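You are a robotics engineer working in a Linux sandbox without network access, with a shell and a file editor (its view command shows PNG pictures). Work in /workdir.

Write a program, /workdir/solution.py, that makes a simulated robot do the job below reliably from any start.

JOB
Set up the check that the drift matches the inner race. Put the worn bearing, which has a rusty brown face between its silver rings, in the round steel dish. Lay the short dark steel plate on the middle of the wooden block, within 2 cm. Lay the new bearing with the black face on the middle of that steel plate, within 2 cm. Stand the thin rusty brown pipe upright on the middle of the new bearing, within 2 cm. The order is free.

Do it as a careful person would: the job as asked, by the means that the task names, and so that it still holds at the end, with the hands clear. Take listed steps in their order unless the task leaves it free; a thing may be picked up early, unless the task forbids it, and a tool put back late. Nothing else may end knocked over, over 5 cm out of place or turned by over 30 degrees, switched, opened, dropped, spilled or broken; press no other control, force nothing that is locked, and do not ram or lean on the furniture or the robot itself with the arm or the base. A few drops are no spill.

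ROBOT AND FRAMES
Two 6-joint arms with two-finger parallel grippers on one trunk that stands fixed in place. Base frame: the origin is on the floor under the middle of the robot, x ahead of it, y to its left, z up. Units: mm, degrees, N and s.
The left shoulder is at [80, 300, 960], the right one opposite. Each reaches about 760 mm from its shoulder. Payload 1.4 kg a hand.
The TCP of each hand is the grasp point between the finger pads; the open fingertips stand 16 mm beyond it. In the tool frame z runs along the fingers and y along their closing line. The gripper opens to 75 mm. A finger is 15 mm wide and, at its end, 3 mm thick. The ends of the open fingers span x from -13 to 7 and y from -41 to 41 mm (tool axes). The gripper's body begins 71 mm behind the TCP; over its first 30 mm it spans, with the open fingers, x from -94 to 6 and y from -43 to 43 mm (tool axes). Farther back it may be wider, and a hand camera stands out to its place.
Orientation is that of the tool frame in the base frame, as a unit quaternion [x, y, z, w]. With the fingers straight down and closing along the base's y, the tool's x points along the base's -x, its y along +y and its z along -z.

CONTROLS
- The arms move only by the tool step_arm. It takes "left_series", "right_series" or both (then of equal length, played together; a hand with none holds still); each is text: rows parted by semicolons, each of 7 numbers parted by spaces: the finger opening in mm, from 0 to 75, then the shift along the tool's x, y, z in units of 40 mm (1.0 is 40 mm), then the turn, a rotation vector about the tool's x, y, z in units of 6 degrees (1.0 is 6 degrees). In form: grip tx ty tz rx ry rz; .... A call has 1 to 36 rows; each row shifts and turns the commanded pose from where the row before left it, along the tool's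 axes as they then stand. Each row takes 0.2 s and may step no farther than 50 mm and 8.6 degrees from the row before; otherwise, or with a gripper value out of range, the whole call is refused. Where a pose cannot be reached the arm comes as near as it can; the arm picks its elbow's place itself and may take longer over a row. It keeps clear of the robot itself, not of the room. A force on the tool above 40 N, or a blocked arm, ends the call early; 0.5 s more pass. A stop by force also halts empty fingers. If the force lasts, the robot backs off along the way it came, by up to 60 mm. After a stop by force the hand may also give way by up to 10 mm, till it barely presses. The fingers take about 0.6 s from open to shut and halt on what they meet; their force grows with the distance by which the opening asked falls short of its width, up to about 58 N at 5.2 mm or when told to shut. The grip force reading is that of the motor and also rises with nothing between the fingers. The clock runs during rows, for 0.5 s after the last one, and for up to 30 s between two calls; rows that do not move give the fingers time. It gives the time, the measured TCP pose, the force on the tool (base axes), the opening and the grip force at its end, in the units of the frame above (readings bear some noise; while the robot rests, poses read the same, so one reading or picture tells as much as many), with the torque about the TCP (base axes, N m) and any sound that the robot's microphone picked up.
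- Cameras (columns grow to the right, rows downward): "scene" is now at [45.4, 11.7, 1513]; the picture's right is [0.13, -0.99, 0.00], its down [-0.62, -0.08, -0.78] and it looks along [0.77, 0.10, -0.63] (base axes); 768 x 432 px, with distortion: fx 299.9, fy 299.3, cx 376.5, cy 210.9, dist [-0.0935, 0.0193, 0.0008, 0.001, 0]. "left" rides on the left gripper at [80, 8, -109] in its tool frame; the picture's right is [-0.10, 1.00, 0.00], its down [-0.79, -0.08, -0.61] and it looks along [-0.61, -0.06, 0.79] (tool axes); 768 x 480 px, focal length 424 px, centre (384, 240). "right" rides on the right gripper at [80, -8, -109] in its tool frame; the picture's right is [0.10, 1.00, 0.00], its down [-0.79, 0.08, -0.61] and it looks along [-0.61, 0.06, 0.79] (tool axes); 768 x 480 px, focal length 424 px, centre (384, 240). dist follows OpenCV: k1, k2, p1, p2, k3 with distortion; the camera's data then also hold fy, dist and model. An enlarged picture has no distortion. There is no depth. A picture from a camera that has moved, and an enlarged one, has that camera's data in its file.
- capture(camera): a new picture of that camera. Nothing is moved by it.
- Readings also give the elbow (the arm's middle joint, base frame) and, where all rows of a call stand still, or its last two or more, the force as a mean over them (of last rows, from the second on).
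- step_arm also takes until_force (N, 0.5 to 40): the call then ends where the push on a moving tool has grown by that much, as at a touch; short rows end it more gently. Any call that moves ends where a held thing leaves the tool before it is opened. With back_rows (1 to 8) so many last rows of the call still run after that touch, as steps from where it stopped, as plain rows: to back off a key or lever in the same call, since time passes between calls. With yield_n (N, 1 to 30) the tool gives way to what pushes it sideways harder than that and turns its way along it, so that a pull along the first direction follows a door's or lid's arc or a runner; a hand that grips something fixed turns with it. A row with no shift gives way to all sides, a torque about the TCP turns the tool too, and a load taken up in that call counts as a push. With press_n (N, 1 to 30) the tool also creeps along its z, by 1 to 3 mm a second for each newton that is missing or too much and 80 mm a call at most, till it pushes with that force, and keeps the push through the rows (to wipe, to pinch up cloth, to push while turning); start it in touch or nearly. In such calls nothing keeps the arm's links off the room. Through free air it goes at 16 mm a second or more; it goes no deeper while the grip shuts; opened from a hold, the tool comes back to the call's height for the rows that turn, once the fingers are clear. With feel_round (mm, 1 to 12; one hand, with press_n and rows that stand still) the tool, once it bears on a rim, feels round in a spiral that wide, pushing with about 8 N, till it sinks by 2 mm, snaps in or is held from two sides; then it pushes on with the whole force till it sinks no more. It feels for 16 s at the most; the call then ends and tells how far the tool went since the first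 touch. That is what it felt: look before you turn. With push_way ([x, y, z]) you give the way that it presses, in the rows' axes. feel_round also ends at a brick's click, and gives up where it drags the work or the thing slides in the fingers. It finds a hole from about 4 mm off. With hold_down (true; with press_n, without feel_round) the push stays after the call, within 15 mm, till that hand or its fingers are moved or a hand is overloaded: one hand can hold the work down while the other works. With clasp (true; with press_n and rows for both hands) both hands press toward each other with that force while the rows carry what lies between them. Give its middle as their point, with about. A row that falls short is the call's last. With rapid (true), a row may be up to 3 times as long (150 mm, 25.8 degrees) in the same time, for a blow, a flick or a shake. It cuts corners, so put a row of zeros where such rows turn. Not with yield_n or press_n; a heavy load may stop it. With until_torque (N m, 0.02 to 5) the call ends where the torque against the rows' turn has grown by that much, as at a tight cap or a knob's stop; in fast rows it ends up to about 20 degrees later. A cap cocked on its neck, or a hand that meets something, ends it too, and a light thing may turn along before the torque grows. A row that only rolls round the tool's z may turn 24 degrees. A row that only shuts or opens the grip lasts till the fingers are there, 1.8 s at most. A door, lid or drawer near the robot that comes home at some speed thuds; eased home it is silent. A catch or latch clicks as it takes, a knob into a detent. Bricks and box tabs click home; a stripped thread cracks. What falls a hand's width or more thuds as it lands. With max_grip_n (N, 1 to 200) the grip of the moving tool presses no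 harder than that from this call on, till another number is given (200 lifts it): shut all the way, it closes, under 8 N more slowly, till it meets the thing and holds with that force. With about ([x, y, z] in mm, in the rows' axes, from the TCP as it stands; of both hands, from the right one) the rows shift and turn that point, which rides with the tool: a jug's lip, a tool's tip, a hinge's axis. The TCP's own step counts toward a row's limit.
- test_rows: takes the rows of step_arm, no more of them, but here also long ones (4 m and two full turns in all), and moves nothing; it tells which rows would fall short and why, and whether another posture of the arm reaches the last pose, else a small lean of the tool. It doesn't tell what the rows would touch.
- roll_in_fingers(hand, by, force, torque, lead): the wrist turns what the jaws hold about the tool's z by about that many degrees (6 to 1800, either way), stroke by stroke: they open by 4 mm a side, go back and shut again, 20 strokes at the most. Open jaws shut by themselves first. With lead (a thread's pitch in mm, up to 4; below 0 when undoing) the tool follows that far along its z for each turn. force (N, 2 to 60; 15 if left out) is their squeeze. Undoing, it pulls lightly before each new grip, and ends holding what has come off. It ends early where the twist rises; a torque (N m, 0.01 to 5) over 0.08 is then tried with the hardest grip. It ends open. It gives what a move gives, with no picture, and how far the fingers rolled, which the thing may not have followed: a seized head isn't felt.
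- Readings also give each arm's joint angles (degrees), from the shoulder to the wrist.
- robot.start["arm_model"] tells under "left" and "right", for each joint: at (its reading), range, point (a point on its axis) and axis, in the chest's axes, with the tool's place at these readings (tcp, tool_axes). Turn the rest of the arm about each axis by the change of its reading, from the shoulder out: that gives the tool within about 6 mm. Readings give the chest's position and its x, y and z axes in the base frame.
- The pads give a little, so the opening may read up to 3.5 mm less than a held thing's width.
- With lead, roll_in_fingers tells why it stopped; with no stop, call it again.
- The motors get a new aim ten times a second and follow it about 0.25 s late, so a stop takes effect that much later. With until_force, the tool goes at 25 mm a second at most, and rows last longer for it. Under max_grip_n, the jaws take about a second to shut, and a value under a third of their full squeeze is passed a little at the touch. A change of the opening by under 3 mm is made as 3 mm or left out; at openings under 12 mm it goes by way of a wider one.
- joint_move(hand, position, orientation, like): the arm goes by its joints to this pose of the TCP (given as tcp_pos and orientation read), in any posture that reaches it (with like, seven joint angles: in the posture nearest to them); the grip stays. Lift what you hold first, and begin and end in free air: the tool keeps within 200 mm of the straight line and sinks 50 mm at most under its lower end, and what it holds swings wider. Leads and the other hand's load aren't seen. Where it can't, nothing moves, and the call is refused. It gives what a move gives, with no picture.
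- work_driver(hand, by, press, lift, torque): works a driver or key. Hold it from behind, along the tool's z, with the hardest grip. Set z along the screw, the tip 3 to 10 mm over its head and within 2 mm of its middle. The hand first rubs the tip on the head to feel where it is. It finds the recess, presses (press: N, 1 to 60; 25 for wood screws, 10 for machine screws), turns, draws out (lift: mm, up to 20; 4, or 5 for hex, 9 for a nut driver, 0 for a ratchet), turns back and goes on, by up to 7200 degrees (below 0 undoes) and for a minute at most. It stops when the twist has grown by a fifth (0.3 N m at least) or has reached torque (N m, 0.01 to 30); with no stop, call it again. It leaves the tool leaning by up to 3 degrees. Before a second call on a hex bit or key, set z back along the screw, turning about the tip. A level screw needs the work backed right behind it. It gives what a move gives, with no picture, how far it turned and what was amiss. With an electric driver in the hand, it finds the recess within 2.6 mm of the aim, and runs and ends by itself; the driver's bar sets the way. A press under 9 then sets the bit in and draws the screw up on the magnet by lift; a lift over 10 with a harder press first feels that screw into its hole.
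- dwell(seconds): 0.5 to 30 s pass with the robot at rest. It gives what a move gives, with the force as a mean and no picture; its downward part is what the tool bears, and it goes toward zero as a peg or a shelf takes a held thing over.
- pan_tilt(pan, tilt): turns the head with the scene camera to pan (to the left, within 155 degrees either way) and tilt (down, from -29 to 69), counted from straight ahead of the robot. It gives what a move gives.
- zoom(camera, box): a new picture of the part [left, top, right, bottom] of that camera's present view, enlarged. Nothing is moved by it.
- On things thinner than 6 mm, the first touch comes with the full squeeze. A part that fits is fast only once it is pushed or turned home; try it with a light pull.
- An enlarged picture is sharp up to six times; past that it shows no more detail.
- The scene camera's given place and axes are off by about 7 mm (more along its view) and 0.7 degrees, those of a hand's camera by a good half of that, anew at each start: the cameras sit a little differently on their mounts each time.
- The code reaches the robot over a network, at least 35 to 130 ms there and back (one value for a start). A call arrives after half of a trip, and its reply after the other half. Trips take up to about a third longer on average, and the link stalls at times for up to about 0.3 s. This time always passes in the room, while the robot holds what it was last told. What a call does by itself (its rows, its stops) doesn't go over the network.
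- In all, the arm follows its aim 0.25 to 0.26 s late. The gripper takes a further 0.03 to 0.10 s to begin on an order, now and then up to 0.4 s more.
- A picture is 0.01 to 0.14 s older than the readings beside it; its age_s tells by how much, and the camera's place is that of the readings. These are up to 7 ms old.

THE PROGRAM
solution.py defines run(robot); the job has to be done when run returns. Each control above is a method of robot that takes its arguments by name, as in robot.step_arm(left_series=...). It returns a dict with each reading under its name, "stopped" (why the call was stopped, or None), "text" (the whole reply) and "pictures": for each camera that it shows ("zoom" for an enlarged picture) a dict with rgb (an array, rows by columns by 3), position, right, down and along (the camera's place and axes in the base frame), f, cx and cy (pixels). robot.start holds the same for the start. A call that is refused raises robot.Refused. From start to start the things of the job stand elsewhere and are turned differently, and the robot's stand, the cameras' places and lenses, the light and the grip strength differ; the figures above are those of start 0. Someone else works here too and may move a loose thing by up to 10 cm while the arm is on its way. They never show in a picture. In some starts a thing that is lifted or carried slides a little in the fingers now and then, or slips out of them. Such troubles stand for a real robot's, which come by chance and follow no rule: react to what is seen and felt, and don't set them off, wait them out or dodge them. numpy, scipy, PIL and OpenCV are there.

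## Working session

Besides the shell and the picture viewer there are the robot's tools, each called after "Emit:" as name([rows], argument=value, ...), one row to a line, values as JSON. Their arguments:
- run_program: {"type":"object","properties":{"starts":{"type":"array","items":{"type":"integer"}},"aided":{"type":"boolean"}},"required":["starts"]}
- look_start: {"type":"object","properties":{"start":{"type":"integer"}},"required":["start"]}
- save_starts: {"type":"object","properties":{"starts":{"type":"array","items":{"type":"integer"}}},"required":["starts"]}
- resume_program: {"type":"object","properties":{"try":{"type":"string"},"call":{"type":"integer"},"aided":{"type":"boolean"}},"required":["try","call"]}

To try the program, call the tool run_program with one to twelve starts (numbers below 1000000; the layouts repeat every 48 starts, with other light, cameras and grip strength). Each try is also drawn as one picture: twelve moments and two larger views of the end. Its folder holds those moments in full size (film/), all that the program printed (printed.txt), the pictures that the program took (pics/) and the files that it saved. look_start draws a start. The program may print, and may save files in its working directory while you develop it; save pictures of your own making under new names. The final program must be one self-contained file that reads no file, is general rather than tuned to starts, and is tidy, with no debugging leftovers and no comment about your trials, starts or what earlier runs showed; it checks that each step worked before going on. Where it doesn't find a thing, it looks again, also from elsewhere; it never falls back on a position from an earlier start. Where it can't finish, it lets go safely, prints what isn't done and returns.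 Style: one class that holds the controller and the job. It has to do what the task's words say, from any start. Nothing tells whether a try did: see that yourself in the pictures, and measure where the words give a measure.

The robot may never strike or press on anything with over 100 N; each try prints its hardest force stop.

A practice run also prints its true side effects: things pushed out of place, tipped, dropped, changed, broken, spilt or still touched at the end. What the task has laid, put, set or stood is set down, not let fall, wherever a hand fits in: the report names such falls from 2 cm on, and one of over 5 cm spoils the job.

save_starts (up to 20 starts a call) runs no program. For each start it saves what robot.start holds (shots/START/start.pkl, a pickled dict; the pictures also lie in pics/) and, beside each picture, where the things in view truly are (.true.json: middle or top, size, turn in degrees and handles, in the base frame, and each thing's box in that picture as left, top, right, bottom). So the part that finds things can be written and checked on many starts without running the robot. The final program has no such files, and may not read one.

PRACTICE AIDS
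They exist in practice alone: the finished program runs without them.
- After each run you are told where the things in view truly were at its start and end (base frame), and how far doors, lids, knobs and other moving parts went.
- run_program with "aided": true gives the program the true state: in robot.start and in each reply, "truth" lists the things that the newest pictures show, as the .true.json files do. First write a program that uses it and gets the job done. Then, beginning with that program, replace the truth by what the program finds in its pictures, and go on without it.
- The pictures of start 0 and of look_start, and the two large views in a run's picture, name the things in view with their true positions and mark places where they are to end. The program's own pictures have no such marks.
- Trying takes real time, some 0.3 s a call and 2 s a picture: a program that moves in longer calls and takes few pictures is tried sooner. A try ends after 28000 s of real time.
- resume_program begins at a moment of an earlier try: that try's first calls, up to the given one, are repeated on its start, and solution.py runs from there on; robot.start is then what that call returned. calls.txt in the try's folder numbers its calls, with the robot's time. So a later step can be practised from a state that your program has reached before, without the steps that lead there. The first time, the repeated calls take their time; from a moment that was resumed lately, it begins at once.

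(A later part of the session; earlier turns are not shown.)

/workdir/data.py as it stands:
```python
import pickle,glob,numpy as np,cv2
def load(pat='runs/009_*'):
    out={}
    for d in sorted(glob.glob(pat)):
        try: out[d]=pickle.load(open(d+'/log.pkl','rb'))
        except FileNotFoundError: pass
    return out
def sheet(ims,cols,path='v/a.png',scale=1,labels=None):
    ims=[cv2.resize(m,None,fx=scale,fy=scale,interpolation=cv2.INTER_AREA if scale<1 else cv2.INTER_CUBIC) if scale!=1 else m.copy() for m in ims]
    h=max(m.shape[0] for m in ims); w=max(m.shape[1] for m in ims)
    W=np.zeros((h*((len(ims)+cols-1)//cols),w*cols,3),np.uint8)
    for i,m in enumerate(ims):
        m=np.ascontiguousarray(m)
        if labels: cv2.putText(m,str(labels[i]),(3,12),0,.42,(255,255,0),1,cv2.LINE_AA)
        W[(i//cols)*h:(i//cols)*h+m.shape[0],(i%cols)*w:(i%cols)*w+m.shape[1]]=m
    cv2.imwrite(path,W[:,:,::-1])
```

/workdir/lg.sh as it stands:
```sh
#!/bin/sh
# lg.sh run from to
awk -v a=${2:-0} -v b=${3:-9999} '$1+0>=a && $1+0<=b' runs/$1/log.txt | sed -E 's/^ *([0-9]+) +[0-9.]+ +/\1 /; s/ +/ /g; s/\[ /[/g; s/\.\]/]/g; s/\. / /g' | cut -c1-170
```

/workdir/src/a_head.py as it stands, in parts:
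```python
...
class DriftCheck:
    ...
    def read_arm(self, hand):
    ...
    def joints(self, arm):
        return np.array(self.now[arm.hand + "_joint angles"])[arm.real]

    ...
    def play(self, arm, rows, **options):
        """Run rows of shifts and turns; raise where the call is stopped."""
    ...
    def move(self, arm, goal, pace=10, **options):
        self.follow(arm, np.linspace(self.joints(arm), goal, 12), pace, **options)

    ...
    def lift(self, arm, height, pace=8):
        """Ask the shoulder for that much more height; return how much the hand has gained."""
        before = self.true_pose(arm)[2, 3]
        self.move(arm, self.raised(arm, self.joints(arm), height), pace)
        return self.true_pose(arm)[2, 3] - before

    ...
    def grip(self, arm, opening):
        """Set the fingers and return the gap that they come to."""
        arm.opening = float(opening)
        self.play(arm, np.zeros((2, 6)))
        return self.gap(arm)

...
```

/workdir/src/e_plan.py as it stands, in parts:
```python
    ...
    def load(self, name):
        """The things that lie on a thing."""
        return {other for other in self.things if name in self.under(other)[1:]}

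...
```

```bash
cd /workdir && cat src/d_scene.py src/e_plan.py
```

```text
    # ---------------------------------------------------------------- the scene camera

    def scene_view(self, middle, half):
        """An enlarged picture of the box with that middle and those half sizes."""
        camera = self.scene
        corners = middle + np.array(list(product((-1, 1), repeat=3))) * half - camera["position"]
        lens = np.array([[camera["f"], 0, camera["cx"]], [0, camera["fy"], camera["cy"]], [0, 0, 1]])
        local = corners @ np.transpose([camera["right"], camera["down"], camera["along"]])
        pixels = cv2.projectPoints(local, np.zeros(3), np.zeros(3), lens,
                                   np.array(camera["dist"], float))[0][:, 0]
        pixels = np.clip(pixels, 0, camera["rgb"].shape[1::-1])
        box = [*np.floor(pixels.min(0)), *np.ceil(pixels.max(0))]
        reply = self.robot.zoom(camera="scene", box=[int(side) for side in box])
        view = self.view_of(reply["pictures"]["zoom"])
        view.middle, view.bench, view.sharper = middle[1], self.bench_colour, True
        return view

    def tiles(self, near_side):
        """Two enlarged pictures of the bench, deep enough to show the pipe on its stack."""
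        return [self.scene_view(np.array([(near_side + FAR_SIDE) / 2, y, BENCH]),
                                ((FAR_SIDE - near_side) / 2, TILE, 0)) for y in (-200, 240)]

    def resting(self, name, x, y, yaw, upright=False, floor=None):
        """Poses of a thing at rest there, on the bench or on the things that can bear it."""
        x, y, yaw = np.broadcast_arrays(x, y, yaw)
        if floor is None:
            floor = np.full(x.shape, BENCH)
            for other in NAMES[:NAMES.index(name)]:
                if other in self.things and {name, other} != set(BEARINGS):
                    level = self.place(other)[2]
                    points = np.stack([x, y, np.full(x.shape, level)], -1)
                    if other == "dish":
                        over = np.linalg.norm(points - self.place(other), axis=-1) < 70
                    else:
                        over = self.distance(other, points) < 0
                    top = BENCH + DISH_FLOOR if other == "dish" else level + HALF[other][2]
                    floor = np.where(over, np.maximum(floor, top), floor)
        lying = name == "pipe" and not upright
        tilt, height = (89, HALF[name][0] + 1) if lying else (0, HALF[name][2])
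        height = np.broadcast_to(floor + height, x.shape)
        return self.pose(self.turn("ZY", yaw, tilt), np.stack([x, y, height], -1))

    def at_rest(self, name, pose):
        """The resting pose that a thing comes to from about this one."""
        upright = name != "pipe" or abs(pose[2, 2]) > 0.7
        return self.resting(name, *pose[:2, 3], self.heading(pose[:3, 0 if upright else 2]), upright)

    def colour(self, view, name, poses):
        """How red and how bright a thing's face is at these poses, beside the bench."""
        if name in BOXES:
            face = np.array(list(product((-0.85, -0.6, 0.6, 0.85), (-0.8, 0.8), (1,)))) * HALF[name]
        elif name == "pipe":
            face = np.outer(np.linspace(-55, 55, 13), (0, 0, 1))
        else:
            face = np.array([(14.5 * np.cos(t), 14.5 * np.sin(t), 6) for t in np.arange(24) / 3.82])
        pixels = self.pixels(view, self.apply(np.linalg.inv(view.pose) @ poses, face))
        red, green, _ = np.log((self.sample(view.rgb, pixels) + 5) / view.bench).T
        return np.median(red - green, 0), np.median(green, 0)

    def merit(self, view, name, poses, blur):
        """How well poses of a thing fit a picture: by its outline and by its colour."""
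        merit = self.clearness(view, name, poses, blur)
        if name in COLOURS:
            for value, (low, high) in zip(self.colour(view, name, poses), COLOURS[name]):
                merit = merit - np.clip(3 * np.maximum(low - value, value - high), 0, 0.3)
        return merit

    def refine(self, view, name, pose, doubt=5):
        """The resting pose near this one whose outline fits a picture best."""
        def score(steps, blur):
            return self.clearness(view, name, self.nudged(pose, steps, pose[:3, 3]), blur)

        long = name in BOXES or pose[2, 2] < 0.5
        step = self.search(score, (doubt, doubt, 0, 0, 0, doubt * long), (3, 1.5, 0), 100)
        return self.nudged(pose, step, pose[:3, 3])

    def judge(self, view, name, pose):
        """The merit of a refined pose (0 where mapped things are in its way), and that pose."""
        pose = self.refine(view, name, pose)
        sight = view.pose[:3, 3] - pose[:3, 3]
        sight = np.outer(np.arange(25, 90, 5), sight / np.linalg.norm(sight)) + pose[:3, 3]
        body = np.vstack([self.apply(pose, self.hull(name)), pose[:3, 3]])
        for other in self.things.keys() - {name}:
            hidden = other == "block" and self.distance(other, sight).min() < -3
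            if hidden or self.distance(other, body).min() < -4:
                return 0, pose
        return self.merit(view, name, pose[None], 0)[0], pose

    def hunt(self, view, name):
        """The likeliest poses of a thing in a picture of the bench, each with its merit."""
        yaws = {"block": range(0, 180, 15), "plate": range(0, 180, 12), "pipe": range(0, 180, 9)}
        step = 4 if name in BEARINGS else 7
        x, y = self.grid(self.edge + np.arange(8, 310, step),
                         view.middle + np.arange(-TILE + 20, TILE - 20, step))
        sets = [self.resting(name, x, y, yaw) for yaw in yaws.get(name, (0,))]
        if name == "pipe":
            sets.append(self.resting(name, x, y, 0, upright=True))
        merits = np.concatenate([self.merit(view, name, poses, 3) for poses in sets])
        poses, found = np.concatenate(sets), []
        for _ in range(5):
            best = poses[np.argmax(merits)]
            merits[np.linalg.norm(poses[:, :3, 3] - best[:3, 3], axis=1) < 18] = -1
            found.append(self.judge(view, name, best))
        return found

    def find_edge(self, tiles):
        """Find where the bench begins, and its colour."""
        places = np.arange(NEAR_SIDE, NEAR_SIDE + 310, 1.0)
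        merit = sum(self.clearness(view, "bench", self.pose(place=np.outer(places, (1, 0, 0))
                                                            + (0, view.middle, BENCH)), 1)
                    for view in tiles)
        self.edge = places[np.argmax(merit)]
        self.bench_colour = np.mean([self.bench_in(view) for view in tiles], 0)

    def bench_in(self, view):
        """The bench's colour in a picture."""
        points = np.transpose(self.grid(self.edge + np.arange(20, 220, 10),
                                        view.middle + np.arange(-240, 240, 10), [BENCH]))
        pixels = self.pixels(view, self.apply(np.linalg.inv(view.pose), points))[None]
        return np.median(self.sample(view.rgb, pixels)[self.sample(view.seen, pixels) > 0.9], 0) + 5

    def unexplained(self, view, name, before):
        """A picture without the edges of mapped things, and without what lay on this one."""
        view = SimpleNamespace(**{**vars(view), "seen": view.seen.copy(), "blurred": {}})
        into_camera = np.linalg.inv(view.pose)
        for other, pose in self.things.items():
            starts, ends, facing = self.edges_in(view, other, (into_camera @ pose)[None])
            lines = np.stack([starts[facing], ends[facing]], 1).clip(-5000, 5000)
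            cv2.polylines(view.seen, lines.round().astype(np.int32), False, 0, 3)
        for other in NAMES[NAMES.index(name) + 1:]:
            if other in before and other != "dish":
                self.mask(view, self.apply(into_camera @ before[other], self.hull(other)), 1)
        return view

    def look_closer(self, view, pose):
        """The merit and pose of the pipe from a closer picture, which also tells its ends apart."""
        pose = self.at_rest("pipe", pose)
        if view.sharper:
            view = self.scene_view(pose[:3, 3], np.abs(pose[:3, 2]) * 55 + 35)
        ends = [pose] if pose[2, 2] > 0.5 else [pose, pose @ self.pose(self.turn("X", 180))]
        merit, pose = max((self.judge(view, "pipe", end) for end in ends), key=lambda pair: pair[0])
        return merit, pose, view

    def find(self, views, name, before):
        """Put a thing on the map if these pictures show it; before is the last map."""
        views = [self.unexplained(view, name, before) for view in views]
        found = [(*pair, view) for view in views for pair in self.hunt(view, name)]
        if name in before:
            covered = any(GOAL.get(other) == name and np.linalg.norm((pose - before[name])[:2, 3]) < 20
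                          for other, pose in before.items())
            for view in views:
                merit, pose = self.judge(view, name, self.at_rest(name, before[name]))
                found.append((merit + (0.1 if covered else 0.04), pose, view))
        found.sort(key=lambda find: -find[0])
        if name == "pipe":
            apart = [np.linalg.norm((pose - found[0][1])[:3, 3]) > 8 for _, pose, _ in found]
            found = [self.look_closer(found[i][2], found[i][1]) for i in {0, np.argmax(apart)}]
        merit, pose, _ = max(found, key=lambda find: find[0])
        self.note("found", name, merit, pose)
        if merit > FOUND:
            self.things[name] = self.at_rest(name, pose)
        return merit > FOUND

    def draw_map(self, sources, before):
        """Map each thing from the first of these sets of pictures that shows it."""
        self.things = {}
        for name in self.missing():
            any(self.find(views, name, before) for views in sources)

    def survey(self):
        """Map the bench anew; the free hands look for what the scene camera doesn't show."""
        for arm in self.arms:
            self.park(arm)
        if self.scene is None:
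            self.now = self.robot.pan_tilt(pan=0, tilt=HEAD_TILT)
            self.scene = self.robot.capture(camera="scene")["pictures"]["scene"]
            self.find_edge(self.tiles(NEAR_SIDE))
        tiles, before = self.tiles(self.edge - 40), self.things
        self.draw_map([tiles], before)
        self.note("survey", tiles)
        if self.missing():
            views = []
            for arm in self.arms:
                for part in () if arm.held else (1.3, 0):
                    point = np.array([self.edge + 120, part * arm.points[0, 1], BENCH])
                    views.append(self.look_at(arm, point, 210, 250))
                self.park(arm)
            self.draw_map([tiles, views], before)
            self.note("survey", views)

    def missing(self):
        held = [arm.held for arm in self.arms]
        return [name for name in NAMES if name not in self.things and name not in held]

    # ---------------------------------------------------------------- planning

    def room(self, arm, poses, opening, leave_out=(), bench=False):
        """The least distance from the hand, and what it holds, to the mapped things.

        The fingers and their load may touch the things in leave_out, and the bench unless it is
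        asked for; the rest of the hand may touch nothing."""
        fingers, rest = self.hand_points(opening)
        if arm.held:
            fingers = np.vstack([fingers, self.apply(arm.hold, self.hull(arm.held))])
        fingers, rest = self.apply(poses, fingers), self.apply(poses, rest)
        gaps = [rest[..., 2] - BENCH] + ([fingers[..., 2] - BENCH] if bench else [])
        for name in self.things:
            gaps.append(self.distance(name, rest))
            if name not in leave_out:
                gaps.append(self.distance(name, fingers))
        return np.min([gap.min(-1) for gap in gaps], 0)

    def rate(self, arm, poses, opening, leave_out, margin=2.5):
        """Joints for tool poses that are come down to from above, and a cost (inf: no way)."""
        joints, spare = self.inverse(arm, poses)
        cost = np.full(len(poses), np.inf)
        ok = spare > 2 * margin
        if ok.any():
            room = np.min([self.room(arm, self.true_pose(arm, joints[ok] - lift * SHOULDER),
                                     opening, leave_out) for lift in (0, 2)], 0)
            cost[ok] = np.where(room < margin - 3, np.inf,
                                np.maximum(0, 18 - room) ** 2 / 15
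                                + np.maximum(0, 22 - spare[ok]) ** 2 / 40
                                + np.abs(joints[ok, 4] - 90) / 30 + np.abs(joints[ok, 5]) / 60)
        return joints, cost

    @staticmethod
    def opening_for(name):
        return 2 * (HALF[name][1] + (10 if name == "pipe" else PLAY))

    def holds(self, name):
        """The ways to hold a thing, as its poses in the tool's axes, and a cost for each.

        In each, the fingertips reach down to what the thing lies on."""
        if name == "pipe":
            heading, lean, along = np.hstack([self.grid((0, 180), range(-30, 46, 15), [0]),
                                              self.grid([0], range(-40, -19, 5), [-32]),
                                              self.grid([180], (20, 30, 40), [-32])])
        elif name == "plate":
            heading, lean, along = self.grid((0, 180), range(12, 52, 3), (-14, 0, 14))
        else:
            heading, lean, along = self.grid([0], range(15, 52, 3), [0])
        thing = self.resting(name, 0.0, 0.0, 0.0, floor=0)
        axes = self.tool_axes(heading, lean)
        tools = self.pose(axes, np.outer(along, (1, 0, 0)) - axes @ PINCH)
        tools[:, 2, 3] -= self.apply(tools, TIPS)[..., 2].min(1)
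        cost = np.abs(along) / (12 if name == "pipe" else 4) + np.abs(lean) / 25
        return np.linalg.inv(tools) @ thing, cost

    def alike(self, name, pose):
        """Poses that do as well as this one, or nearly, for the fingers; and a cost for each."""
        if name == "pipe" and pose[2, 2] < 0.5:
            spin = np.array([-12.0, -6, 0, 6, 12])
            return pose @ self.pose(self.turn("Z", spin)), spin ** 2 / 50
        if name == "plate":
            yaw, aside = self.grid((-8, 0, 8), (-3, 0, 3))
            return (pose @ self.pose(self.turn("Z", yaw), np.outer(aside, (0, 1, 0))),
                    np.abs(yaw) / 2 + np.abs(aside))
        yaw = np.arange(0, 360, 10)
        return pose @ self.pose(self.turn("Z", yaw)), np.zeros(len(yaw))

    def goals(self, arm, name, beyond=0):
        """The poses at which a thing may be set down for the job, and a cost for each.

        For more reach it may come a little toward the arm, and meet its place edge first.
        A plan puts them farther away, by beyond, to keep some reach in hand."""
        support = self.things[GOAL[name]]
        toward = arm.points[0] - support[:3, 3]
        if name == "new":
            toward = support[:3, 0] * (support[:3, 0] @ toward)
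        toward = toward * (1, 1, 0) / np.hypot(*toward[:2])
        most_shift, most_tilt = LEEWAY[name]
        shift, tilt, yaw = self.grid((0, 0.5, 1), (-1, -0.5, 0, 0.5, 1), range(0, 360, 10))
        x, y, _ = (support[:3, 3] + np.outer(shift * most_shift, toward)).T
        poses = self.resting(name, x, y, yaw, upright=True)
        poses[:, :3, 3] -= beyond * toward
        poses[:, 2, 3] += HALF[name][0] * np.radians(np.abs(tilt) * most_tilt)
        return poses @ self.pose(self.turn("Y", tilt * most_tilt)), 10 * shift ** 2 + 6 * np.abs(tilt)

    def reach(self, arm, name, choices, holds, leave_out, margin=2.5):
        """Tool poses, joints and costs for each choice of a thing's pose and each hold."""
        poses, extra = choices
        tools = (poses[:, None] @ np.linalg.inv(holds)).reshape(-1, 4, 4)
        joints, cost = self.rate(arm, tools, self.opening_for(name), leave_out, margin)
        return tools, joints, cost.reshape(len(poses), -1) + extra[:, None]

    def goal_costs(self, arm, name, holds):
        """The cost of setting a thing down in its place with each hold."""
        cost, beyond = np.zeros(len(holds)), 0
        if name == "pipe":  # the hand's camera has to look down on the pipe's foot
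            foot = self.apply(np.linalg.inv(arm.mount) @ holds, -np.diag(HALF[name])[2:])[:, 0]
            slope = np.degrees(np.arcsin(-holds[:, 2, 2]))
            in_sight = (holds[:, 0, 2] < 0) & (foot[:, 1] / foot[:, 2] > -0.48) & (slope > 15)
            cost, beyond = np.where(in_sight, np.maximum(0, 30 - slope), np.inf), 14
        fit = np.isfinite(cost)
        cost[fit] += self.reach(arm, name, self.goals(arm, name, beyond), holds[fit],
                                self.may_touch(name, GOAL[name]))[2].min(0)
        return cost

    def is_free(self, name, poses, gap):
        """Whether a thing at these poses is well on the bench, and that far from the others."""
        points = np.concatenate([self.apply(poses, self.hull(name)), poses[:, None, :3, 3]], 1)
        free = points[..., 0].min(1) > self.edge + 25
        for other in self.things.keys() - {name}:
            free &= self.distance(other, points).min(1) > gap
            free &= np.linalg.norm(poses[:, :2, 3] - self.place(other)[:2], axis=1) > HALF[other][1]
        return free

    def free_spots(self, name):
        """Resting poses on the free parts of the bench."""
        yaws = {"pipe": range(0, 360, 10), "plate": range(0, 180, 20)}.get(name, [0])
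        x, y, yaw = self.grid(self.edge + np.array([45, 70, 95, 120]), range(-400, 401, 50), yaws)
        spots = self.resting(name, x, y, yaw, floor=BENCH)
        return spots[self.is_free(name, spots, 25)]

    def spot_costs(self, name, spots, holds):
        """The cost of having a thing at each spot, by arm, spot and hold."""
        poses = np.array([poses[extra == 0] for poses, extra in
                          (self.alike(name, spot) for spot in spots)]).reshape(-1, 4, 4)
        costs = [self.reach(arm, name, (poses, np.zeros(len(poses))), holds, (name,))[2]
                 for arm in self.arms]
        return np.reshape(costs, (len(self.arms), len(spots), -1, len(holds))).min(2)

    def plan(self, name, ready):
        """A thing's next move: its cost, the arm, each hold's cost, and a spot (None: its goal).

        Where no one hold serves both ends, the thing goes by way of free spots, for new holds.
        A thing whose place isn't ready only goes to a free spot."""
        holds, effort = self.holds(name)
        effort = effort + self.random.uniform(0, 3 * self.mishaps[name], len(holds))
        take = np.array([self.reach(arm, name, self.alike(name, self.things[name]), holds,
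                                    self.under(name))[2].min(0) for arm in self.arms]) + effort
        give, spot = np.full(take.shape, np.inf), None
        if ready:
            give = np.array([self.goal_costs(arm, name, holds) for arm in self.arms])
        if (take + give).min() > 30 and np.isfinite(take).any():
            spots = self.free_spots(name)
            there = self.spot_costs(name, spots, holds)
            onward = give if ready else np.zeros(take.shape)
            for _ in range(3):
                from_spot = REGRASP + (there + (onward + effort)[:, None]).min((0, 2))
                onward = np.minimum(onward, (there + from_spot[:, None]).min(1))
            from_spot += np.linalg.norm(spots[:, :3, 3] - self.place(name), axis=1) / 40
            total = (take[:, None] + there + from_spot[:, None]).min((0, 2))
            best = np.argmin(total)
            if total[best] < (take + give).min():
                give, spot = there[:, best] + from_spot[best], spots[best]
        hand = np.argmin((take + give).min(1))
        return SimpleNamespace(name=name, cost=(take + give).min(), arm=self.arms[hand],
                               onward=effort + give[hand], spot=spot, stuck=take.min() > 40)

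    def choose(self, arm, name, choices, holds, leave_out, onward=0):
        """The tool's pose, the joints and the hold for the best of a thing's poses and holds."""
        tools, joints, cost = self.reach(arm, name, choices, holds, leave_out, margin=0.5)
        cost = (cost + onward).ravel() + np.abs(joints - self.joints(arm)).sum(1) / 50
        best = np.argmin(cost)
        if not np.isfinite(cost[best]):
            arm.onto = None
            raise RuntimeError(f"the {arm.hand} hand has no way to go on with the {name}")
        return tools[best], joints[best], holds[best % len(holds)]

    def plan_drag(self, name):
        """A way to draw a thing to where it can be taken: cost, arm, fingertip pose and shift."""
        way, length = self.grid(range(0, 360, 30), (30, 45, 60, 80, 110))
        shifts = self.turn("Z", way)[:, :, 0] * length[:, None]
        spots, halfway = (self.pose(place=part * shifts) @ self.things[name] for part in (1, 0.5))
        free = self.is_free(name, spots, 10) & self.is_free(name, halfway, 0)
        best = SimpleNamespace(name=name, cost=np.inf)
        if not free.any():
            return best
        shifts, after = shifts[free], self.spot_costs(name, spots[free], self.holds(name)[0])
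        top = self.place(name) + (0, 0, HALF[name][0 if name == "pipe" else 2])
        for arm in self.arms:
            toward = top - arm.points[0]
            swing, lean, roll = self.grid(range(-30, 31, 10), range(20, 71, 5), range(-90, 91, 15))
            axes = self.tool_axes(self.heading(toward) + swing, lean, roll)
            tips = axes @ TIPS.T
            lowest = tips[np.arange(len(tips)), :, tips[:, 2].argmin(1)]
            tools = self.pose(axes, top - lowest - 3 * toward / np.linalg.norm(toward))
            first = self.rate(arm, tools, 0, (name,))[1] + np.abs(roll) / 30
            tools, first = tools[np.argsort(first)[:30]], np.sort(first)[:30]
            ends = (self.pose(place=shifts)[:, None] @ tools).reshape(-1, 4, 4)
            last = self.rate(arm, ends, 0, (name,))[1].reshape(len(shifts), -1)
            cost = first + last + (after.min((0, 2)) + np.linalg.norm(shifts, axis=1) / 8)[:, None]
            shift, tool = np.unravel_index(np.argmin(cost), cost.shape)
            if cost.min() < best.cost:
                best = SimpleNamespace(name=name, cost=cost.min(), arm=arm, tool=tools[tool],
                                       shift=shifts[shift])
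        return best

    @staticmethod
    def may_touch(name, onto):
        """What the fingers may come close to as they set a thing down."""
        return (name,) if onto in (None, "dish") else (name, onto)

    def foot(self, name):
        """The point straight under a thing's middle, on what it lies on."""
        return self.place(name) - (0, 0, np.abs(self.things[name][2, :3]) @ HALF[name])

    def under(self, name):
        """A thing, and the things that it lies on."""
        below = self.foot(name) - (0, 0, 2)
        return (name, *(other for other in self.things if self.distance(other, below) < 0))

    def load(self, name):
        """The things that lie on a thing."""
        return {other for other in self.things if name in self.under(other)[1:]}

    def view_joints(self, arm, joints, back, up, pitch=0):
        """Joints that draw the hand back from a pose, raise and pitch it, for its camera to look."""
        tool = self.true_pose(arm, joints) @ self.pose(self.turn("Y", pitch))
        behind = tool[:3, 0] * 0.6 - tool[:3, 2] * 0.8
        behind[2] = 0
        tool[:3, 3] += back * behind / np.linalg.norm(behind)
        for height in (up, up / 2, 0):
            higher, spare = self.inverse(arm, self.pose(place=(0, 0, height)) @ tool[None])
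            if spare[0] > 3:
                joints = higher[0]
                break
        return self.raised(arm, joints, up - height)
```

```bash
cd /workdir && ./lg.sh 020_start106 150 215; ls runs/020_start106; sed -n 185,210p runs/020_start106/calls.txt | cut -c1-200
```

```text
150 touch asked 7 gone 0.7 above 3.2 thing [532.6 -221.2 875.8] z [27.8 2.7] Fz 7.3
150 closing err [-0.6 -1 -2.8] [0.2 0.8 0.3] F [-10.6, -0.1, 7.3] q [9 27 97 24 91 5]
154 hold pipe 0.45 step [-0.8 0.4 1.1 0 -0.8 -0.3] at [-3.5 0.4 9.1] gap 23.8 
157 hover err [6.5 -4.7 14.4] [0.8 -0.1 0.1] F [-7.8, -1.4, -2.3] q [5 40 71 59 58 -84]
158 touch asked 23 gone 11.0 above 13.4 thing [546.1 -204.7 876.5] z [0.1 -57.3] Fz 0.6
159 touch asked 11 gone 3.5 above 9.9 thing [546.3 -204.4 872.9] z [0.2 -57.3] Fz 4.1
160 released thing [546.4 -204.4 871.4] z [0.2 -57.3 0.3] F [-2.1, -0.6, 3.8]
167 survey edge 496.0 block 0.71 [636 -130 879] dish 0.55 [596 222 881] plate 0.74 [638 -130 904] new 0.63 [639 -132 916] worn 0.49 [600 222 880] pipe 0.57 [549 -200 873]
167 MOVE pipe right 9 goal
169 located pipe 0.62 tw [1.6 -2 -0.7] sh [14.3 4.5 -1.7] q [5 34 75 60 64 96]
173 located pipe 0.65 tw [2 -1.4 -0.6] sh [14.2 8.1 -1.6] q [-1 42 75 52 58 90]
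181 touch asked 11 gone 0.4 above 7.7 thing [548.4 -173.4 880.9] z [4.3 29.7] Fz 8.1
182 touch asked 11 gone 1.3 above 6.4 thing [548.6 -173.4 879.6] z [4 30.4] Fz 9.6
182 closing err [0.5 0.5 0.4] [1.9 0.7 -0.1] F [-2.7, -1.9, 9.6] q [-1 46 75 53 56 89]
187 hold pipe 0.55 step [-1.1 0.8 6 0.5 -0.1 -0.4] at [-27.3 0.8 -3 ] gap 23.8 
189 hold pipe 0.55 step [-1.1 -0.3 2.8 -1 2.4 -0.4] at [-28.2 0.4 -1.4] gap 23.8 
189 located block 0.60 tw [1.5 2.3 -1.4] sh [11.1 1 -5 ] q [13 16 93 27 82 -4]
193 hold pipe 0.64 step [-0.7 0.2 1.8 0.2 0.1 -0.2] at [-28.5 0.7 -0.7] gap 23.8 
193 located new 0.61 tw [1.8 0.5 -0.8] sh [10.6 -0.8 -11.5] q [15 27 92 -3 84 0]
195 hover err [-1.3 -0.4 13.5] [0.7 -1.6 -0.1] F [-5.2, -1.3, -3.9] q [15 27 89 1 84 -1]
196 touch asked 16 gone 13.4 above 0.1 thing [639 -131.5 989.6] z [-0.3 0 ] Fz -3.7
197 hold pipe 0.59 step [0.4 0.1 1 0.1 1.6 -0.2] at [-27.8 0.7 -0.6] gap 23.8 
197 located new 0.49 tw [0.8 1.5 -0.6] sh [13.9 -0.2 -11.3] q [15 29 89 1 84 -1]
197 stands foot [1.5 -0.3 -0.2] tilt [1.5 0.2] q [15 29 89 1 84 -1] 
198 released thing [646.6 -130.5 995.4] z [0.1 -0.3 57.3] F [-2.8, -1.4, -1.9]
206 survey edge 496.0 block 0.70 [636 -130 879] dish 0.54 [596 222 881] plate 0.75 [637 -131 904] new 0.66 [637 -132 916] worn 0.51 [600 222 880] pipe 0.29 MISSING
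208 located worn 0.59 tw [-2 0.8 3.9] sh [0.9 -1.2 14 ] q [-7 2 74 74 91 3]
210 located block 0.54 tw [0.4 3.1 2.7] sh [19.7 20.5 8.9] q [27 24 49 78 88 3]
213 located block 0.61 tw [1.1 2.3 -1 ] sh [7.1 4 0.9] q [-10 2 74 73 89 0]
215 located block 0.65 tw [0.6 1.9 -1.1] sh [12.3 -3.6 1.3] q [28 21 50 78 88 1]
calls.txt
d012_survey0.jpg
d012_survey1.jpg
d014_loc_block.jpg
d017_loc_block.jpg
d020_loc_worn.jpg
d023_loc_worn.jpg
d032_hold_worn.jpg
d040_survey0.jpg
d040_survey1.jpg
d042_loc_plate.jpg
d045_loc_plate.jpg
d054_hold_plate.jpg
d056_hold_plate.jpg
d056_loc_block.jpg
d060_hold_plate.jpg
d060_loc_block.jpg
d073_survey0.jpg
d073_survey1.jpg
d075_loc_new.jpg
d078_loc_new.jpg
d089_hold_new.jpg
d091_hold_new.jpg
d091_loc_block.jpg
d094_hold_new.jpg
d094_loc_block.jpg
d105_survey0.jpg
d105_survey1.jpg
d107_loc_worn.jpg
d110_loc_worn.jpg
d122_hold_worn.jpg
d124_hold_worn.jpg
d124_loc_dish.jpg
d138_survey0.jpg
d138_survey1.jpg
d140_loc_pipe.jpg
d144_loc_pipe.jpg
d154_hold_pipe.jpg
d167_survey0.jpg
d167_survey1.jpg
d169_loc_pipe.jpg
d173_loc_pipe.jpg
d187_hold_pipe.jpg
d189_hold_pipe.jpg
d189_loc_block.jpg
d193_hold_pipe.jpg
d193_loc_new.jpg
d197_hold_pipe.jpg
d197_loc_new.jpg
d206_survey0.jpg
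d206_survey1.jpg
d208_loc_worn.jpg
d210_loc_block.jpg
d213_loc_block.jpg
d215_loc_block.jpg
d218_survey0.jpg
d218_survey1.jpg
d218_survey2.jpg
d218_survey3.jpg
film
film.png
log.txt
pics
printed.txt
solution.py
185 327.4 s step_arm
186 328.8 s step_arm
187 328.9 s capture
188 335.9 s step_arm
189 336.0 s capture
190 339.6 s step_arm
191 341.3 s step_arm
192 342.3 s step_arm
193 342.4 s capture
194 343.7 s step_arm
195 344.5 s step_arm
196 346.3 s step_arm
197 346.4 s capture
198 348.0 s step_arm
199 349.2 s step_arm
200 352.4 s step_arm
201 354.8 s step_arm
202 360.1 s step_arm
203 360.2 s zoom
204 360.3 s zoom
205 364.7 s zoom
206 364.8 s zoom
207 367.8 s step_arm
208 367.9 s capture
209 371.5 s step_arm
210 371.6 s capture
```

```bash
cd /workdir && cat > solution.py <<'EOF'
import numpy as np
np.set_printoptions(precision=1, suppress=True, linewidth=200)
def run(robot):
    def look(tag):
        r = robot.zoom(camera="scene", box=[400,100,540,240])
        for a in r.get('truth') or []:
            if a['name'] in ('steel drift pipe','new bearing'): print(tag, a['name'], {k:v for k,v in a.items() if k in('centre','yaw','tilt')})
    def go(tag, rows):
        r = robot.step_arm(right_series=rows)
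        print(tag, r['right_tcp_pos'], r['right_finger_gap'], r['right_contact_force'], r['right_joint angles'], r.get('sound'))
        look(tag)
    r=robot.start
    print(r['right_tcp_pos'], r['right_joint angles'])
    look('held')
    go('44', "44 0 0 0 0 0 0;44 0 0 0 0 0 0")
    robot.capture(camera='right')
    go('75', "75 0 0 0 0 0 0;75 0 0 0 0 0 0")
    robot.capture(camera='right')
    for i in range(4):
        go('back', "75 0 0 -0.2 0 0 0;75 0 0 -0.2 0 0 0")
EOF
```

```text
(no output)
```

Emit:
resume_program(try="020_start106", call=197, aided=true)

```text
start 106: the program ran to its end; ended at 354 s after 15 calls; force stops 0; side effects: drift pipe was dropped, not set down; picture: runs/021_start106/film.png
truly, at the start (base frame, mm): worn bearing middle [650.0, -16.0, 866.0], turned -90.0 degrees; dish top [583.0, 217.0, 874.0], turned -32.0 degrees; short press plate middle [502.0, -86.0, 866.0], turned -90.0 degrees; hardwood block top [620.0, -136.0, 898.0], turned -90.0 degrees; new bearing middle [585.0, -33.0, 866.0], turned 98.0 degrees; steel drift pipe middle [524.0, -226.0, 872.0], turned -85.0 degrees; steel parts dish middle [583.0, 217.0, 881.0], turned -32.0 degrees; hardwood block middle [620.0, -136.0, 879.0], turned -90.0 degrees; new bearing inner race middle [585.0, -33.0, 866.0], turned to 0.0 degrees (shut 0.0, open 360.0); worn bearing inner race middle [650.0, -16.0, 866.0], turned to 0.0 degrees (shut 0.0, open 360.0); long nut driver middle [748.0, 437.0, 871.0], turned -90.0 degrees
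truly, at the end (base frame, mm): worn bearing middle [585.0, 217.0, 880.0], turned -74.0 degrees; dish top [583.0, 217.0, 874.0], turned -32.0 degrees; short press plate middle [621.0, -136.0, 904.0], turned -159.0 degrees; hardwood block top [620.0, -136.0, 898.0], turned -90.0 degrees; new bearing middle [618.0, -139.0, 916.0], turned 108.0 degrees; steel drift pipe middle [703.0, -113.0, 903.0], turned -179.0 degrees; new bearing inner race middle [618.0, -139.0, 916.0], turned to -2.3 degrees (shut 0.0, open 360.0); hardwood block middle [620.0, -136.0, 879.0], turned -90.0 degrees; pump seal plate middle [878.0, -295.0, 894.0], turned -105.0 degrees; flange nut middle [901.0, -196.0, 863.0], turned -90.0 degrees; long brass screw middle [903.0, -186.0, 863.0], turned -166.0 degrees; chrome cap nut middle [907.0, -208.0, 868.0], turned -80.0 degrees; earth lug middle [912.0, -223.0, 866.0], turned -75.0 degrees; worn bearing inner race middle [585.0, 217.0, 880.0], turned to 0.0 degrees (shut 0.0, open 360.0); steel parts dish middle [583.0, 217.0, 881.0], turned -32.0 degrees; small spacer middle [960.0, -68.0, 863.0], turned -76.0 degrees
truly, parts that move: new bearing inner race turns from 0 (shut) to 360 (open) degrees: 0 at the start, -2.3 to 0 on the way, -2.3 at the end; worn bearing inner race turns from 0 (shut) to 360 (open) degrees: 0 at the start, 0 to 0 on the way, 0 at the end; shaft seal box lid turns from 0 (shut) to 150 (open) degrees: -0 at the start, -0 to -0 on the way, -0 at the end; repair kit box lid turns from 0 (shut) to 150 (open) degrees: -0 at the start, -0 to -0 on the way, -0 at the end; front puller jaw turns from -6 (shut) to 28 (open) degrees: -0.3 at the start, -0.3 to -0.3 on the way, -0.3 at the end; bearing box lid turns from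 0 (shut) to 150 (open) degrees: -0 at the start, -0 to -0 on the way, -0 at the end
[616.7, -135.3, 976.1] [14.8, 28.9, 0.0, 88.8, 1.3, 83.8, -1.2]
held new bearing {'centre': [622.0, -137.0, 916.0], 'yaw': 109.0, 'tilt': 0}
held steel drift pipe {'centre': [623.0, -137.0, 990.0], 'yaw': 7.0, 'tilt': 2}
44 [621.1, -134.5, 982.5] 43.6 [-2.0, -1.1, -1.5] [14.7, 28.9, 0.0, 88.6, 0.0, 83.7, -1.1] None
44 new bearing {'centre': [620.0, -138.0, 917.0], 'yaw': 108.0, 'tilt': 0}
44 steel drift pipe {'centre': [701.0, -111.0, 905.0], 'yaw': -163.0, 'tilt': 114}
75 [621.1, -134.4, 982.7] 74.6 [-2.9, -0.9, -0.5] [14.7, 28.9, 0.0, 88.6, 0.0, 83.5, -1.2] None
75 new bearing {'centre': [618.0, -139.0, 916.0], 'yaw': 108.0, 'tilt': 0}
75 steel drift pipe {'centre': [703.0, -113.0, 903.0], 'yaw': -179.0, 'tilt': 117}
back [613.0, -137.7, 989.8] 74.6 [6.1, 1.2, 0.3] [14.5, 26.4, 0.0, 90.8, -0.2, 83.3, -1.2] None
back new bearing {'centre': [618.0, -139.0, 916.0], 'yaw': 108.0, 'tilt': 0}
back steel drift pipe {'centre': [703.0, -113.0, 903.0], 'yaw': -179.0, 'tilt': 117}
back [600.1, -141.9, 998.1] 74.6 [9.2, 2.6, 1.6] [14.4, 23.0, 0.0, 94.0, -0.2, 83.1, -1.3] None
back new bearing {'centre': [618.0, -139.0, 916.0], 'yaw': 108.0, 'tilt': 0}
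back steel drift pipe {'centre': [703.0, -113.0, 903.0], 'yaw': -179.0, 'tilt': 117}
back [586.7, -147.5, 1004.6] 74.6 [4.6, 2.0, -0.1] [14.2, 19.6, 0.0, 97.3, -0.2, 83.0, -1.4] None
back new bearing {'centre': [618.0, -139.0, 916.0], 'yaw': 108.0, 'tilt': 0}
back steel drift pipe {'centre': [703.0, -113.0, 903.0], 'yaw': -179.0, 'tilt': 117}
back [574.8, -152.7, 1013.3] 74.6 [7.2, 1.8, 1.9] [13.9, 16.3, 0.0, 100.1, -0.1, 82.9, -1.5] None
back new bearing {'centre': [618.0, -139.0, 916.0], 'yaw': 108.0, 'tilt': 0}
back steel drift pipe {'centre': [703.0, -113.0, 903.0], 'yaw': -179.0, 'tilt': 117}
```

```bash
cd /workdir && cat src/x_touch.py | head -50; cat lab.py | head -40; ls shots | head -60 | tr '\n' ' '; python3 - <<'EOF'
import pickle
s=pickle.load(open('/workdir/shots/10/start.pkl','rb'))
print(s['arm_model']['right']); print(s.keys())
EOF
```

```text
def run(robot):
    J=Dev(robot)
    try:
        for arm in J.arms:
            J.lift(arm,50,15); J.park(arm)
        J.aim_head(0); J.survey()
        for arm in J.arms:
            J.look_out(arm)
            J.log('mount err',np.array(arm.mount_errors))
            # a free place near a thing
            for lean in (15,45):
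                best=None
                for tname in ('plate','block','new'):
                    T=J.place(tname); hd=J.heading(T-arm.points[0])
                    dx,dy=J.grid(range(-100,1,10),range(-90,91,10))
                    ax=J.tool_axes(np.full(len(dx),hd),lean)
                    P=J.pose(ax,np.stack([T[0]+dx,T[1]+dy,0*dx],1))
                    tips=J.apply(P,np.array([(6,0,16),(-9,0,15.)])); P[:,2,3]+=BENCH-tips[...,2].min(1)
                    q,c=J.rate(arm,P,52,(),8)
                    c=c+np.hypot(dx,dy)/10+np.where(P[:,0,3]<J.edge+30,np.inf,0)
                    i=np.argmin(c)
                    if best is None or c[i]<best[0]: best=(c[i],tname,P[i],q[i])
                c,tname,P,q=best; J.log('spot',arm.hand,lean,c,tname,P[:3,3])
                if not np.isfinite(c): continue
                arm.opening=52
                J.travel(arm,J.raised(arm,q,45)); J.sight(arm,tname,0.8)
                q=J.inverse(arm,P[None])[0][0]
                J.hover(arm,q,25); J.lift(arm,-12,5)
                for k in range(9):
                    J.lift(arm,-3.5,5)
                    v=J.hand_view(arm); J.note=lambda *a:None; cl=J.locate(arm,v,tname,0.3); del J.note
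                    t=J.apply(J.true_pose(arm),np.array([(6,27,16),(6,-27,16.),(-9,27,15),(-9,-27,15)]))
                    r=J.apply(J.forward(arm,J.joints(arm)),np.array([(6,0,16.)]))
                    J.log(' tip',t[:,2]-BENCH,'xy',t[:2,:2].mean(0),'read',r[0]-(0,0,BENCH),'F',J.now[arm.hand+'_contact_force'],'%.2f'%cl)
                J.lift(arm,60)
            J.log('mount err',np.array(arm.mount_errors))
            J.park(arm)
    except Exception: J.log(traceback.format_exc())
import numpy as np,cv2,pickle,glob,types,time
from data import *
np.set_printoptions(precision=1,suppress=True,linewidth=170)
import os
SRC=''.join(open(f).read() for f in sorted(glob.glob('/workdir/src/[a-f]_*.py')))
exec(compile(SRC,'sol','exec'))
def make(start):
    return DriftCheck(types.SimpleNamespace(start=start))
def draw(J,im,view,name,cam_pose,col=(0,255,0),k=1):
    P=cam_pose.copy(); eye=-P[:3,3]@P[:3,:3]
    if name in ROUND:
        sp=J.turn('Z',J.heading(eye)); P=P@J.pose(sp); eye=eye@sp
    pl,w,*ns=J.outline(name); f=np.maximum(*[eye@n.T-(pl*n).sum(1) for n in ns])>0
    for a,b in zip(J.pixels(view,J.apply(P,pl-.2*w))[f],J.pixels(view,J.apply(P,pl+.2*w))[f]):
        if np.abs(a).max()<5000: cv2.line(im,tuple(np.int32(((a+.5)*k-.5)*16)),tuple(np.int32(((b+.5)*k-.5)*16)),col,1,cv2.LINE_AA,4)
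def toolpose(st,h): return DriftCheck.pose(Rotation.from_quat(st[h+'_orientation']).as_matrix(),st[h+'_tcp_pos'])
import json
TN={'worn bearing':'worn','new bearing':'new','short press plate':'plate','hardwood block':'block','steel drift pipe':'pipe','steel parts dish':'dish'}
def layout(s):
    out={}
    for f in sorted(glob.glob(f'/workdir/shots/{s}/pics/*.true.json')):
        t=json.load(open(f)); t=t if isinstance(t,list) else t.get('things',t)
        for a in t:
            if a['name'] in TN and 'centre' in a: out[TN[a['name']]]=DriftCheck.pose(DriftCheck.turn('ZX',a['yaw'],a['tilt']),a['centre'])
    return out
def pic(path):
    d=json.load(open(path+'.json')); d['rgb']=cv2.imread(path+'.png')[:,:,::-1].copy(); return d
0 1 10 11 12 13 14 15 16 17 18 19 2 20 21 22 23 24 25 26 27 28 29 3 30 31 32 33 34 35 36 37 38 39 4 40 41 42 43 44 45 46 47 48 49 5 6 7 8 9 {'at': [-0.22, 26.74, 0.0, 93.29, 59.64, 90.42, -0.2], 'range': [[-148.0, 173.0], [-88.0, 118.0], [0.0, 0.0], [2.0, 175.0], [-88.0, 88.0], [2.0, 178.0], [-118.0, 118.0]], 'point': [[60.0, -300.0, -40.9], [80.0, -300.1, 0.0], [80.0, -300.1, 0.0], [198.8, -300.5, 235.8], [440.9, -301.4, 165.1], [480.8, -301.6, 91.4], [441.5, -301.7, 55.8]], 'axis': [[0.0, 0.0, 1.0], [0.0038, 1.0, 0.0], [0.0, 0.0, 0.0], [0.0038, 1.0, 0.0], [0.0038, 1.0, 0.0], [-1.0, 0.0038, -0.0058], [0.0058, -0.0073, -1.0]], 'slides': [False, False, False, False, False, False, False], 'tcp': [398.3, -302.6, -75.4], 'tool_axes': [[-1.0, 0.0003, -0.0058], [0.0004, 1.0, -0.0073], [0.0058, -0.0073, -1.0]]}
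dict_keys(['stopped', 'text', 'clock', 'left_tcp_pos', 'left_orientation', 'left_contact_force', 'left_wrist_torque', 'left_finger_gap', 'left_finger_force', 'left_joint angles', 'left_elbow', 'right_tcp_pos', 'right_orientation', 'right_contact_force', 'right_wrist_torque', 'right_finger_gap', 'right_finger_force', 'right_joint angles', 'right_elbow', 'chest position', 'chest axes', 'head pan, tilt', 'pictures', 'arm_model'])
```

```bash
cd /workdir && python3 - <<'EOF'
import pickle
s=pickle.load(open('/workdir/shots/10/start.pkl','rb'))
open('src/x_base.py','w').write('''
np.set_printoptions(precision=1, suppress=True, linewidth=200)
MODEL=%r
class X(DriftCheck):
    def __init__(s,robot,hand='right'):
        s.robot=robot; s.now=dict(robot.start); s.now['arm_model']=MODEL
        s.view_of=lambda p: SimpleNamespace(pose=np.eye(4)); s.now['pictures']={'left':0,'right':0}
        s.arm=s.read_arm(hand); s.arm.opening=0.
    def look(s,tag):
        r=s.robot.zoom(camera="scene", box=[300,60,540,240]); h=s.arm.hand
        T={a['name']:a for a in r.get('truth') or [] if 'centre' in a}
        p=T.get('steel drift pipe',{}); b=T.get('new bearing',{})
        print(tag,np.array(s.now[h+'_tcp_pos']),s.joints(s.arm),'gap',s.now[h+'_finger_gap'],'F',s.now[h+'_contact_force'],'pipe',p.get('centre'),p.get('tilt'),'new',b.get('centre'))
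    def wrist(s,deg):
        s.move(s.arm,s.joints(s.arm)+np.array([0,0,0,deg,0,0.]),3)
'''%(s['arm_model'],))
EOF
cat > xr.sh <<'EOF'
#!/bin/sh
cd /workdir && cat src/[a-f]_*.py src/x_base.py - > solution.py && python3 -c "import solution"
EOF
chmod +x xr.sh; ./xr.sh <<'EOF'
def run(robot):
    J=X(robot); a=J.arm; J.look('held')
    for k in range(3):
        J.wrist(0.5); J.look('wrist')
    J.grip(a,44); J.look('open')
    J.grip(a,0); J.look('shut')
    J.lift(a,25); J.look('up')
    J.lift(a,-25,4); J.look('down')
    for k in range(4):
        J.lift(a,-4,4); J.look('down')
EOF
```

```text
(no output)
```

Emit:
resume_program(try="020_start106", call=197, aided=true)

```text
start 106: the program ran to its end; ended at 361 s after 23 calls; force stops 0; side effects: none; picture: runs/022_start106/film.png
truly, at the start (base frame, mm): worn bearing middle [650.0, -16.0, 866.0], turned -90.0 degrees; dish top [583.0, 217.0, 874.0], turned -32.0 degrees; short press plate middle [502.0, -86.0, 866.0], turned -90.0 degrees; hardwood block top [620.0, -136.0, 898.0], turned -90.0 degrees; new bearing middle [585.0, -33.0, 866.0], turned 98.0 degrees; steel drift pipe middle [524.0, -226.0, 872.0], turned -85.0 degrees; steel parts dish middle [583.0, 217.0, 881.0], turned -32.0 degrees; hardwood block middle [620.0, -136.0, 879.0], turned -90.0 degrees; new bearing inner race middle [585.0, -33.0, 866.0], turned to 0.0 degrees (shut 0.0, open 360.0); worn bearing inner race middle [650.0, -16.0, 866.0], turned to 0.0 degrees (shut 0.0, open 360.0); long nut driver middle [748.0, 437.0, 871.0], turned -90.0 degrees
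truly, at the end (base frame, mm): worn bearing middle [585.0, 217.0, 880.0], turned -74.0 degrees; dish top [583.0, 217.0, 874.0], turned -32.0 degrees; short press plate middle [621.0, -136.0, 904.0], turned -160.0 degrees; hardwood block top [620.0, -136.0, 898.0], turned -90.0 degrees; new bearing middle [620.0, -138.0, 916.0], turned 108.0 degrees; steel drift pipe middle [704.0, 138.0, 873.0], turned -83.0 degrees; new bearing inner race middle [620.0, -138.0, 916.0], turned to -2.9 degrees (shut 0.0, open 360.0); hardwood block middle [620.0, -136.0, 879.0], turned -90.0 degrees; flange nut middle [901.0, -196.0, 863.0], turned -90.0 degrees; long brass screw middle [903.0, -186.0, 863.0], turned -166.0 degrees; chrome cap nut middle [907.0, -208.0, 868.0], turned -80.0 degrees; pump seal plate middle [878.0, -295.0, 894.0], turned -105.0 degrees; earth lug middle [912.0, -223.0, 866.0], turned -75.0 degrees; small spacer middle [960.0, -68.0, 863.0], turned -76.0 degrees; worn bearing inner race middle [585.0, 217.0, 880.0], turned to 0.0 degrees (shut 0.0, open 360.0); steel parts dish middle [583.0, 217.0, 881.0], turned -32.0 degrees
truly, parts that move: new bearing inner race turns from 0 (shut) to 360 (open) degrees: 0 at the start, -2.9 to 0 on the way, -2.9 at the end; worn bearing inner race turns from 0 (shut) to 360 (open) degrees: 0 at the start, 0 to 0 on the way, 0 at the end
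held [ 616.7 -135.3  976. ] [14.8 28.9 88.8  1.3 83.8 -1.2] gap 23.8 F [-5.7, -1.4, -2.4] pipe [623.0, -137.0, 990.0] 2 new [622.0, -137.0, 916.0]
wrist [ 617.  -136.3  976.4] [14.7 28.8 88.8  1.3 83.7 -1.2] gap 23.8 F [4.4, 0.7, 0.2] pipe [623.0, -137.0, 990.0] 2 new [622.0, -137.0, 916.0]
wrist [ 616.8 -136.3  975.9] [14.7 28.9 88.5  1.8 83.6 -1.3] gap 23.8 F [-4.4, -0.8, -2.6] pipe [623.0, -137.0, 990.0] 2 new [622.0, -137.0, 916.0]
wrist [ 616.7 -135.4  975.8] [14.8 28.9 88.5  1.8 83.8 -1.3] gap 23.8 F [-0.1, 0.3, -1.8] pipe [623.0, -137.0, 990.0] 2 new [622.0, -137.0, 916.0]
open [ 617.4 -135.3  976.6] [14.8 28.9 88.5  1.6 83.8 -1.3] gap 43.6 F [-2.4, 0.0, -1.4] pipe [712.0, -112.0, 904.0] 111 new [620.0, -138.0, 916.0]
shut [ 619.3 -134.8  980.5] [14.8 28.9 88.1  1.3 83.7 -1.3] gap 0.0 F [-0.1, -0.8, -0.9] pipe [709.0, 27.0, 873.0] 89 new [620.0, -138.0, 916.0]
up [ 620.3 -134.3 1000.9] [14.8 27.2 88.   0.7 83.6 -1.3] gap 0.0 F [2.1, -0.1, -1.6] pipe [705.0, 133.0, 873.0] 89 new [620.0, -138.0, 916.0]
down [ 621.2 -134.4  990.6] [14.7 28.2 88.1  0.4 83.6 -1.2] gap 0.0 F [-4.0, -1.0, -0.5] pipe [704.0, 138.0, 873.0] 89 new [620.0, -138.0, 916.0]
down [ 621.5 -134.1  985.5] [14.7 28.7 88.2  0.3 83.6 -1.2] gap 0.0 F [-6.9, -1.6, -0.4] pipe [704.0, 138.0, 873.0] 89 new [620.0, -138.0, 916.0]
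down [ 621.1 -134.1  981.2] [14.7 29.1 88.1  0.5 83.6 -1.2] gap 0.0 F [-2.3, -0.6, 0.5] pipe [704.0, 138.0, 873.0] 89 new [620.0, -138.0, 916.0]
down [ 621.9 -133.4  977.1] [14.8 29.7 87.9  0.7 83.6 -1.2] gap 0.0 F [-8.9, -3.0, -1.8] pipe [704.0, 138.0, 873.0] 89 new [620.0, -138.0, 916.0]
down [ 622.4 -133.8  977.5] [14.7 29.7 87.9  0.5 83.6 -1.2] gap 0.0 F [-0.5, 0.0, 1.3] pipe [704.0, 138.0, 873.0] 89 new [620.0, -138.0, 916.0]
```

```bash
cd /workdir && ./xr.sh <<'EOF'
def run(robot):
    J=X(robot); a=J.arm; J.look('held')
    for k in range(3):
        J.wrist(0.5)
    robot.capture(camera='right'); robot.zoom(camera='scene',box=[410,90,490,220])
    for n in (30,15,8,4,2,1):
        J.play(a,np.zeros((3,6)),max_grip_n=n); print(J.now['right_finger_force']); J.look('grip %d'%n)
    robot.capture(camera='right')
    J.grip(a,28); J.look('open')
    robot.capture(camera='right')
    J.grip(a,44); J.look('open')
EOF
```

```text
(no output)
```

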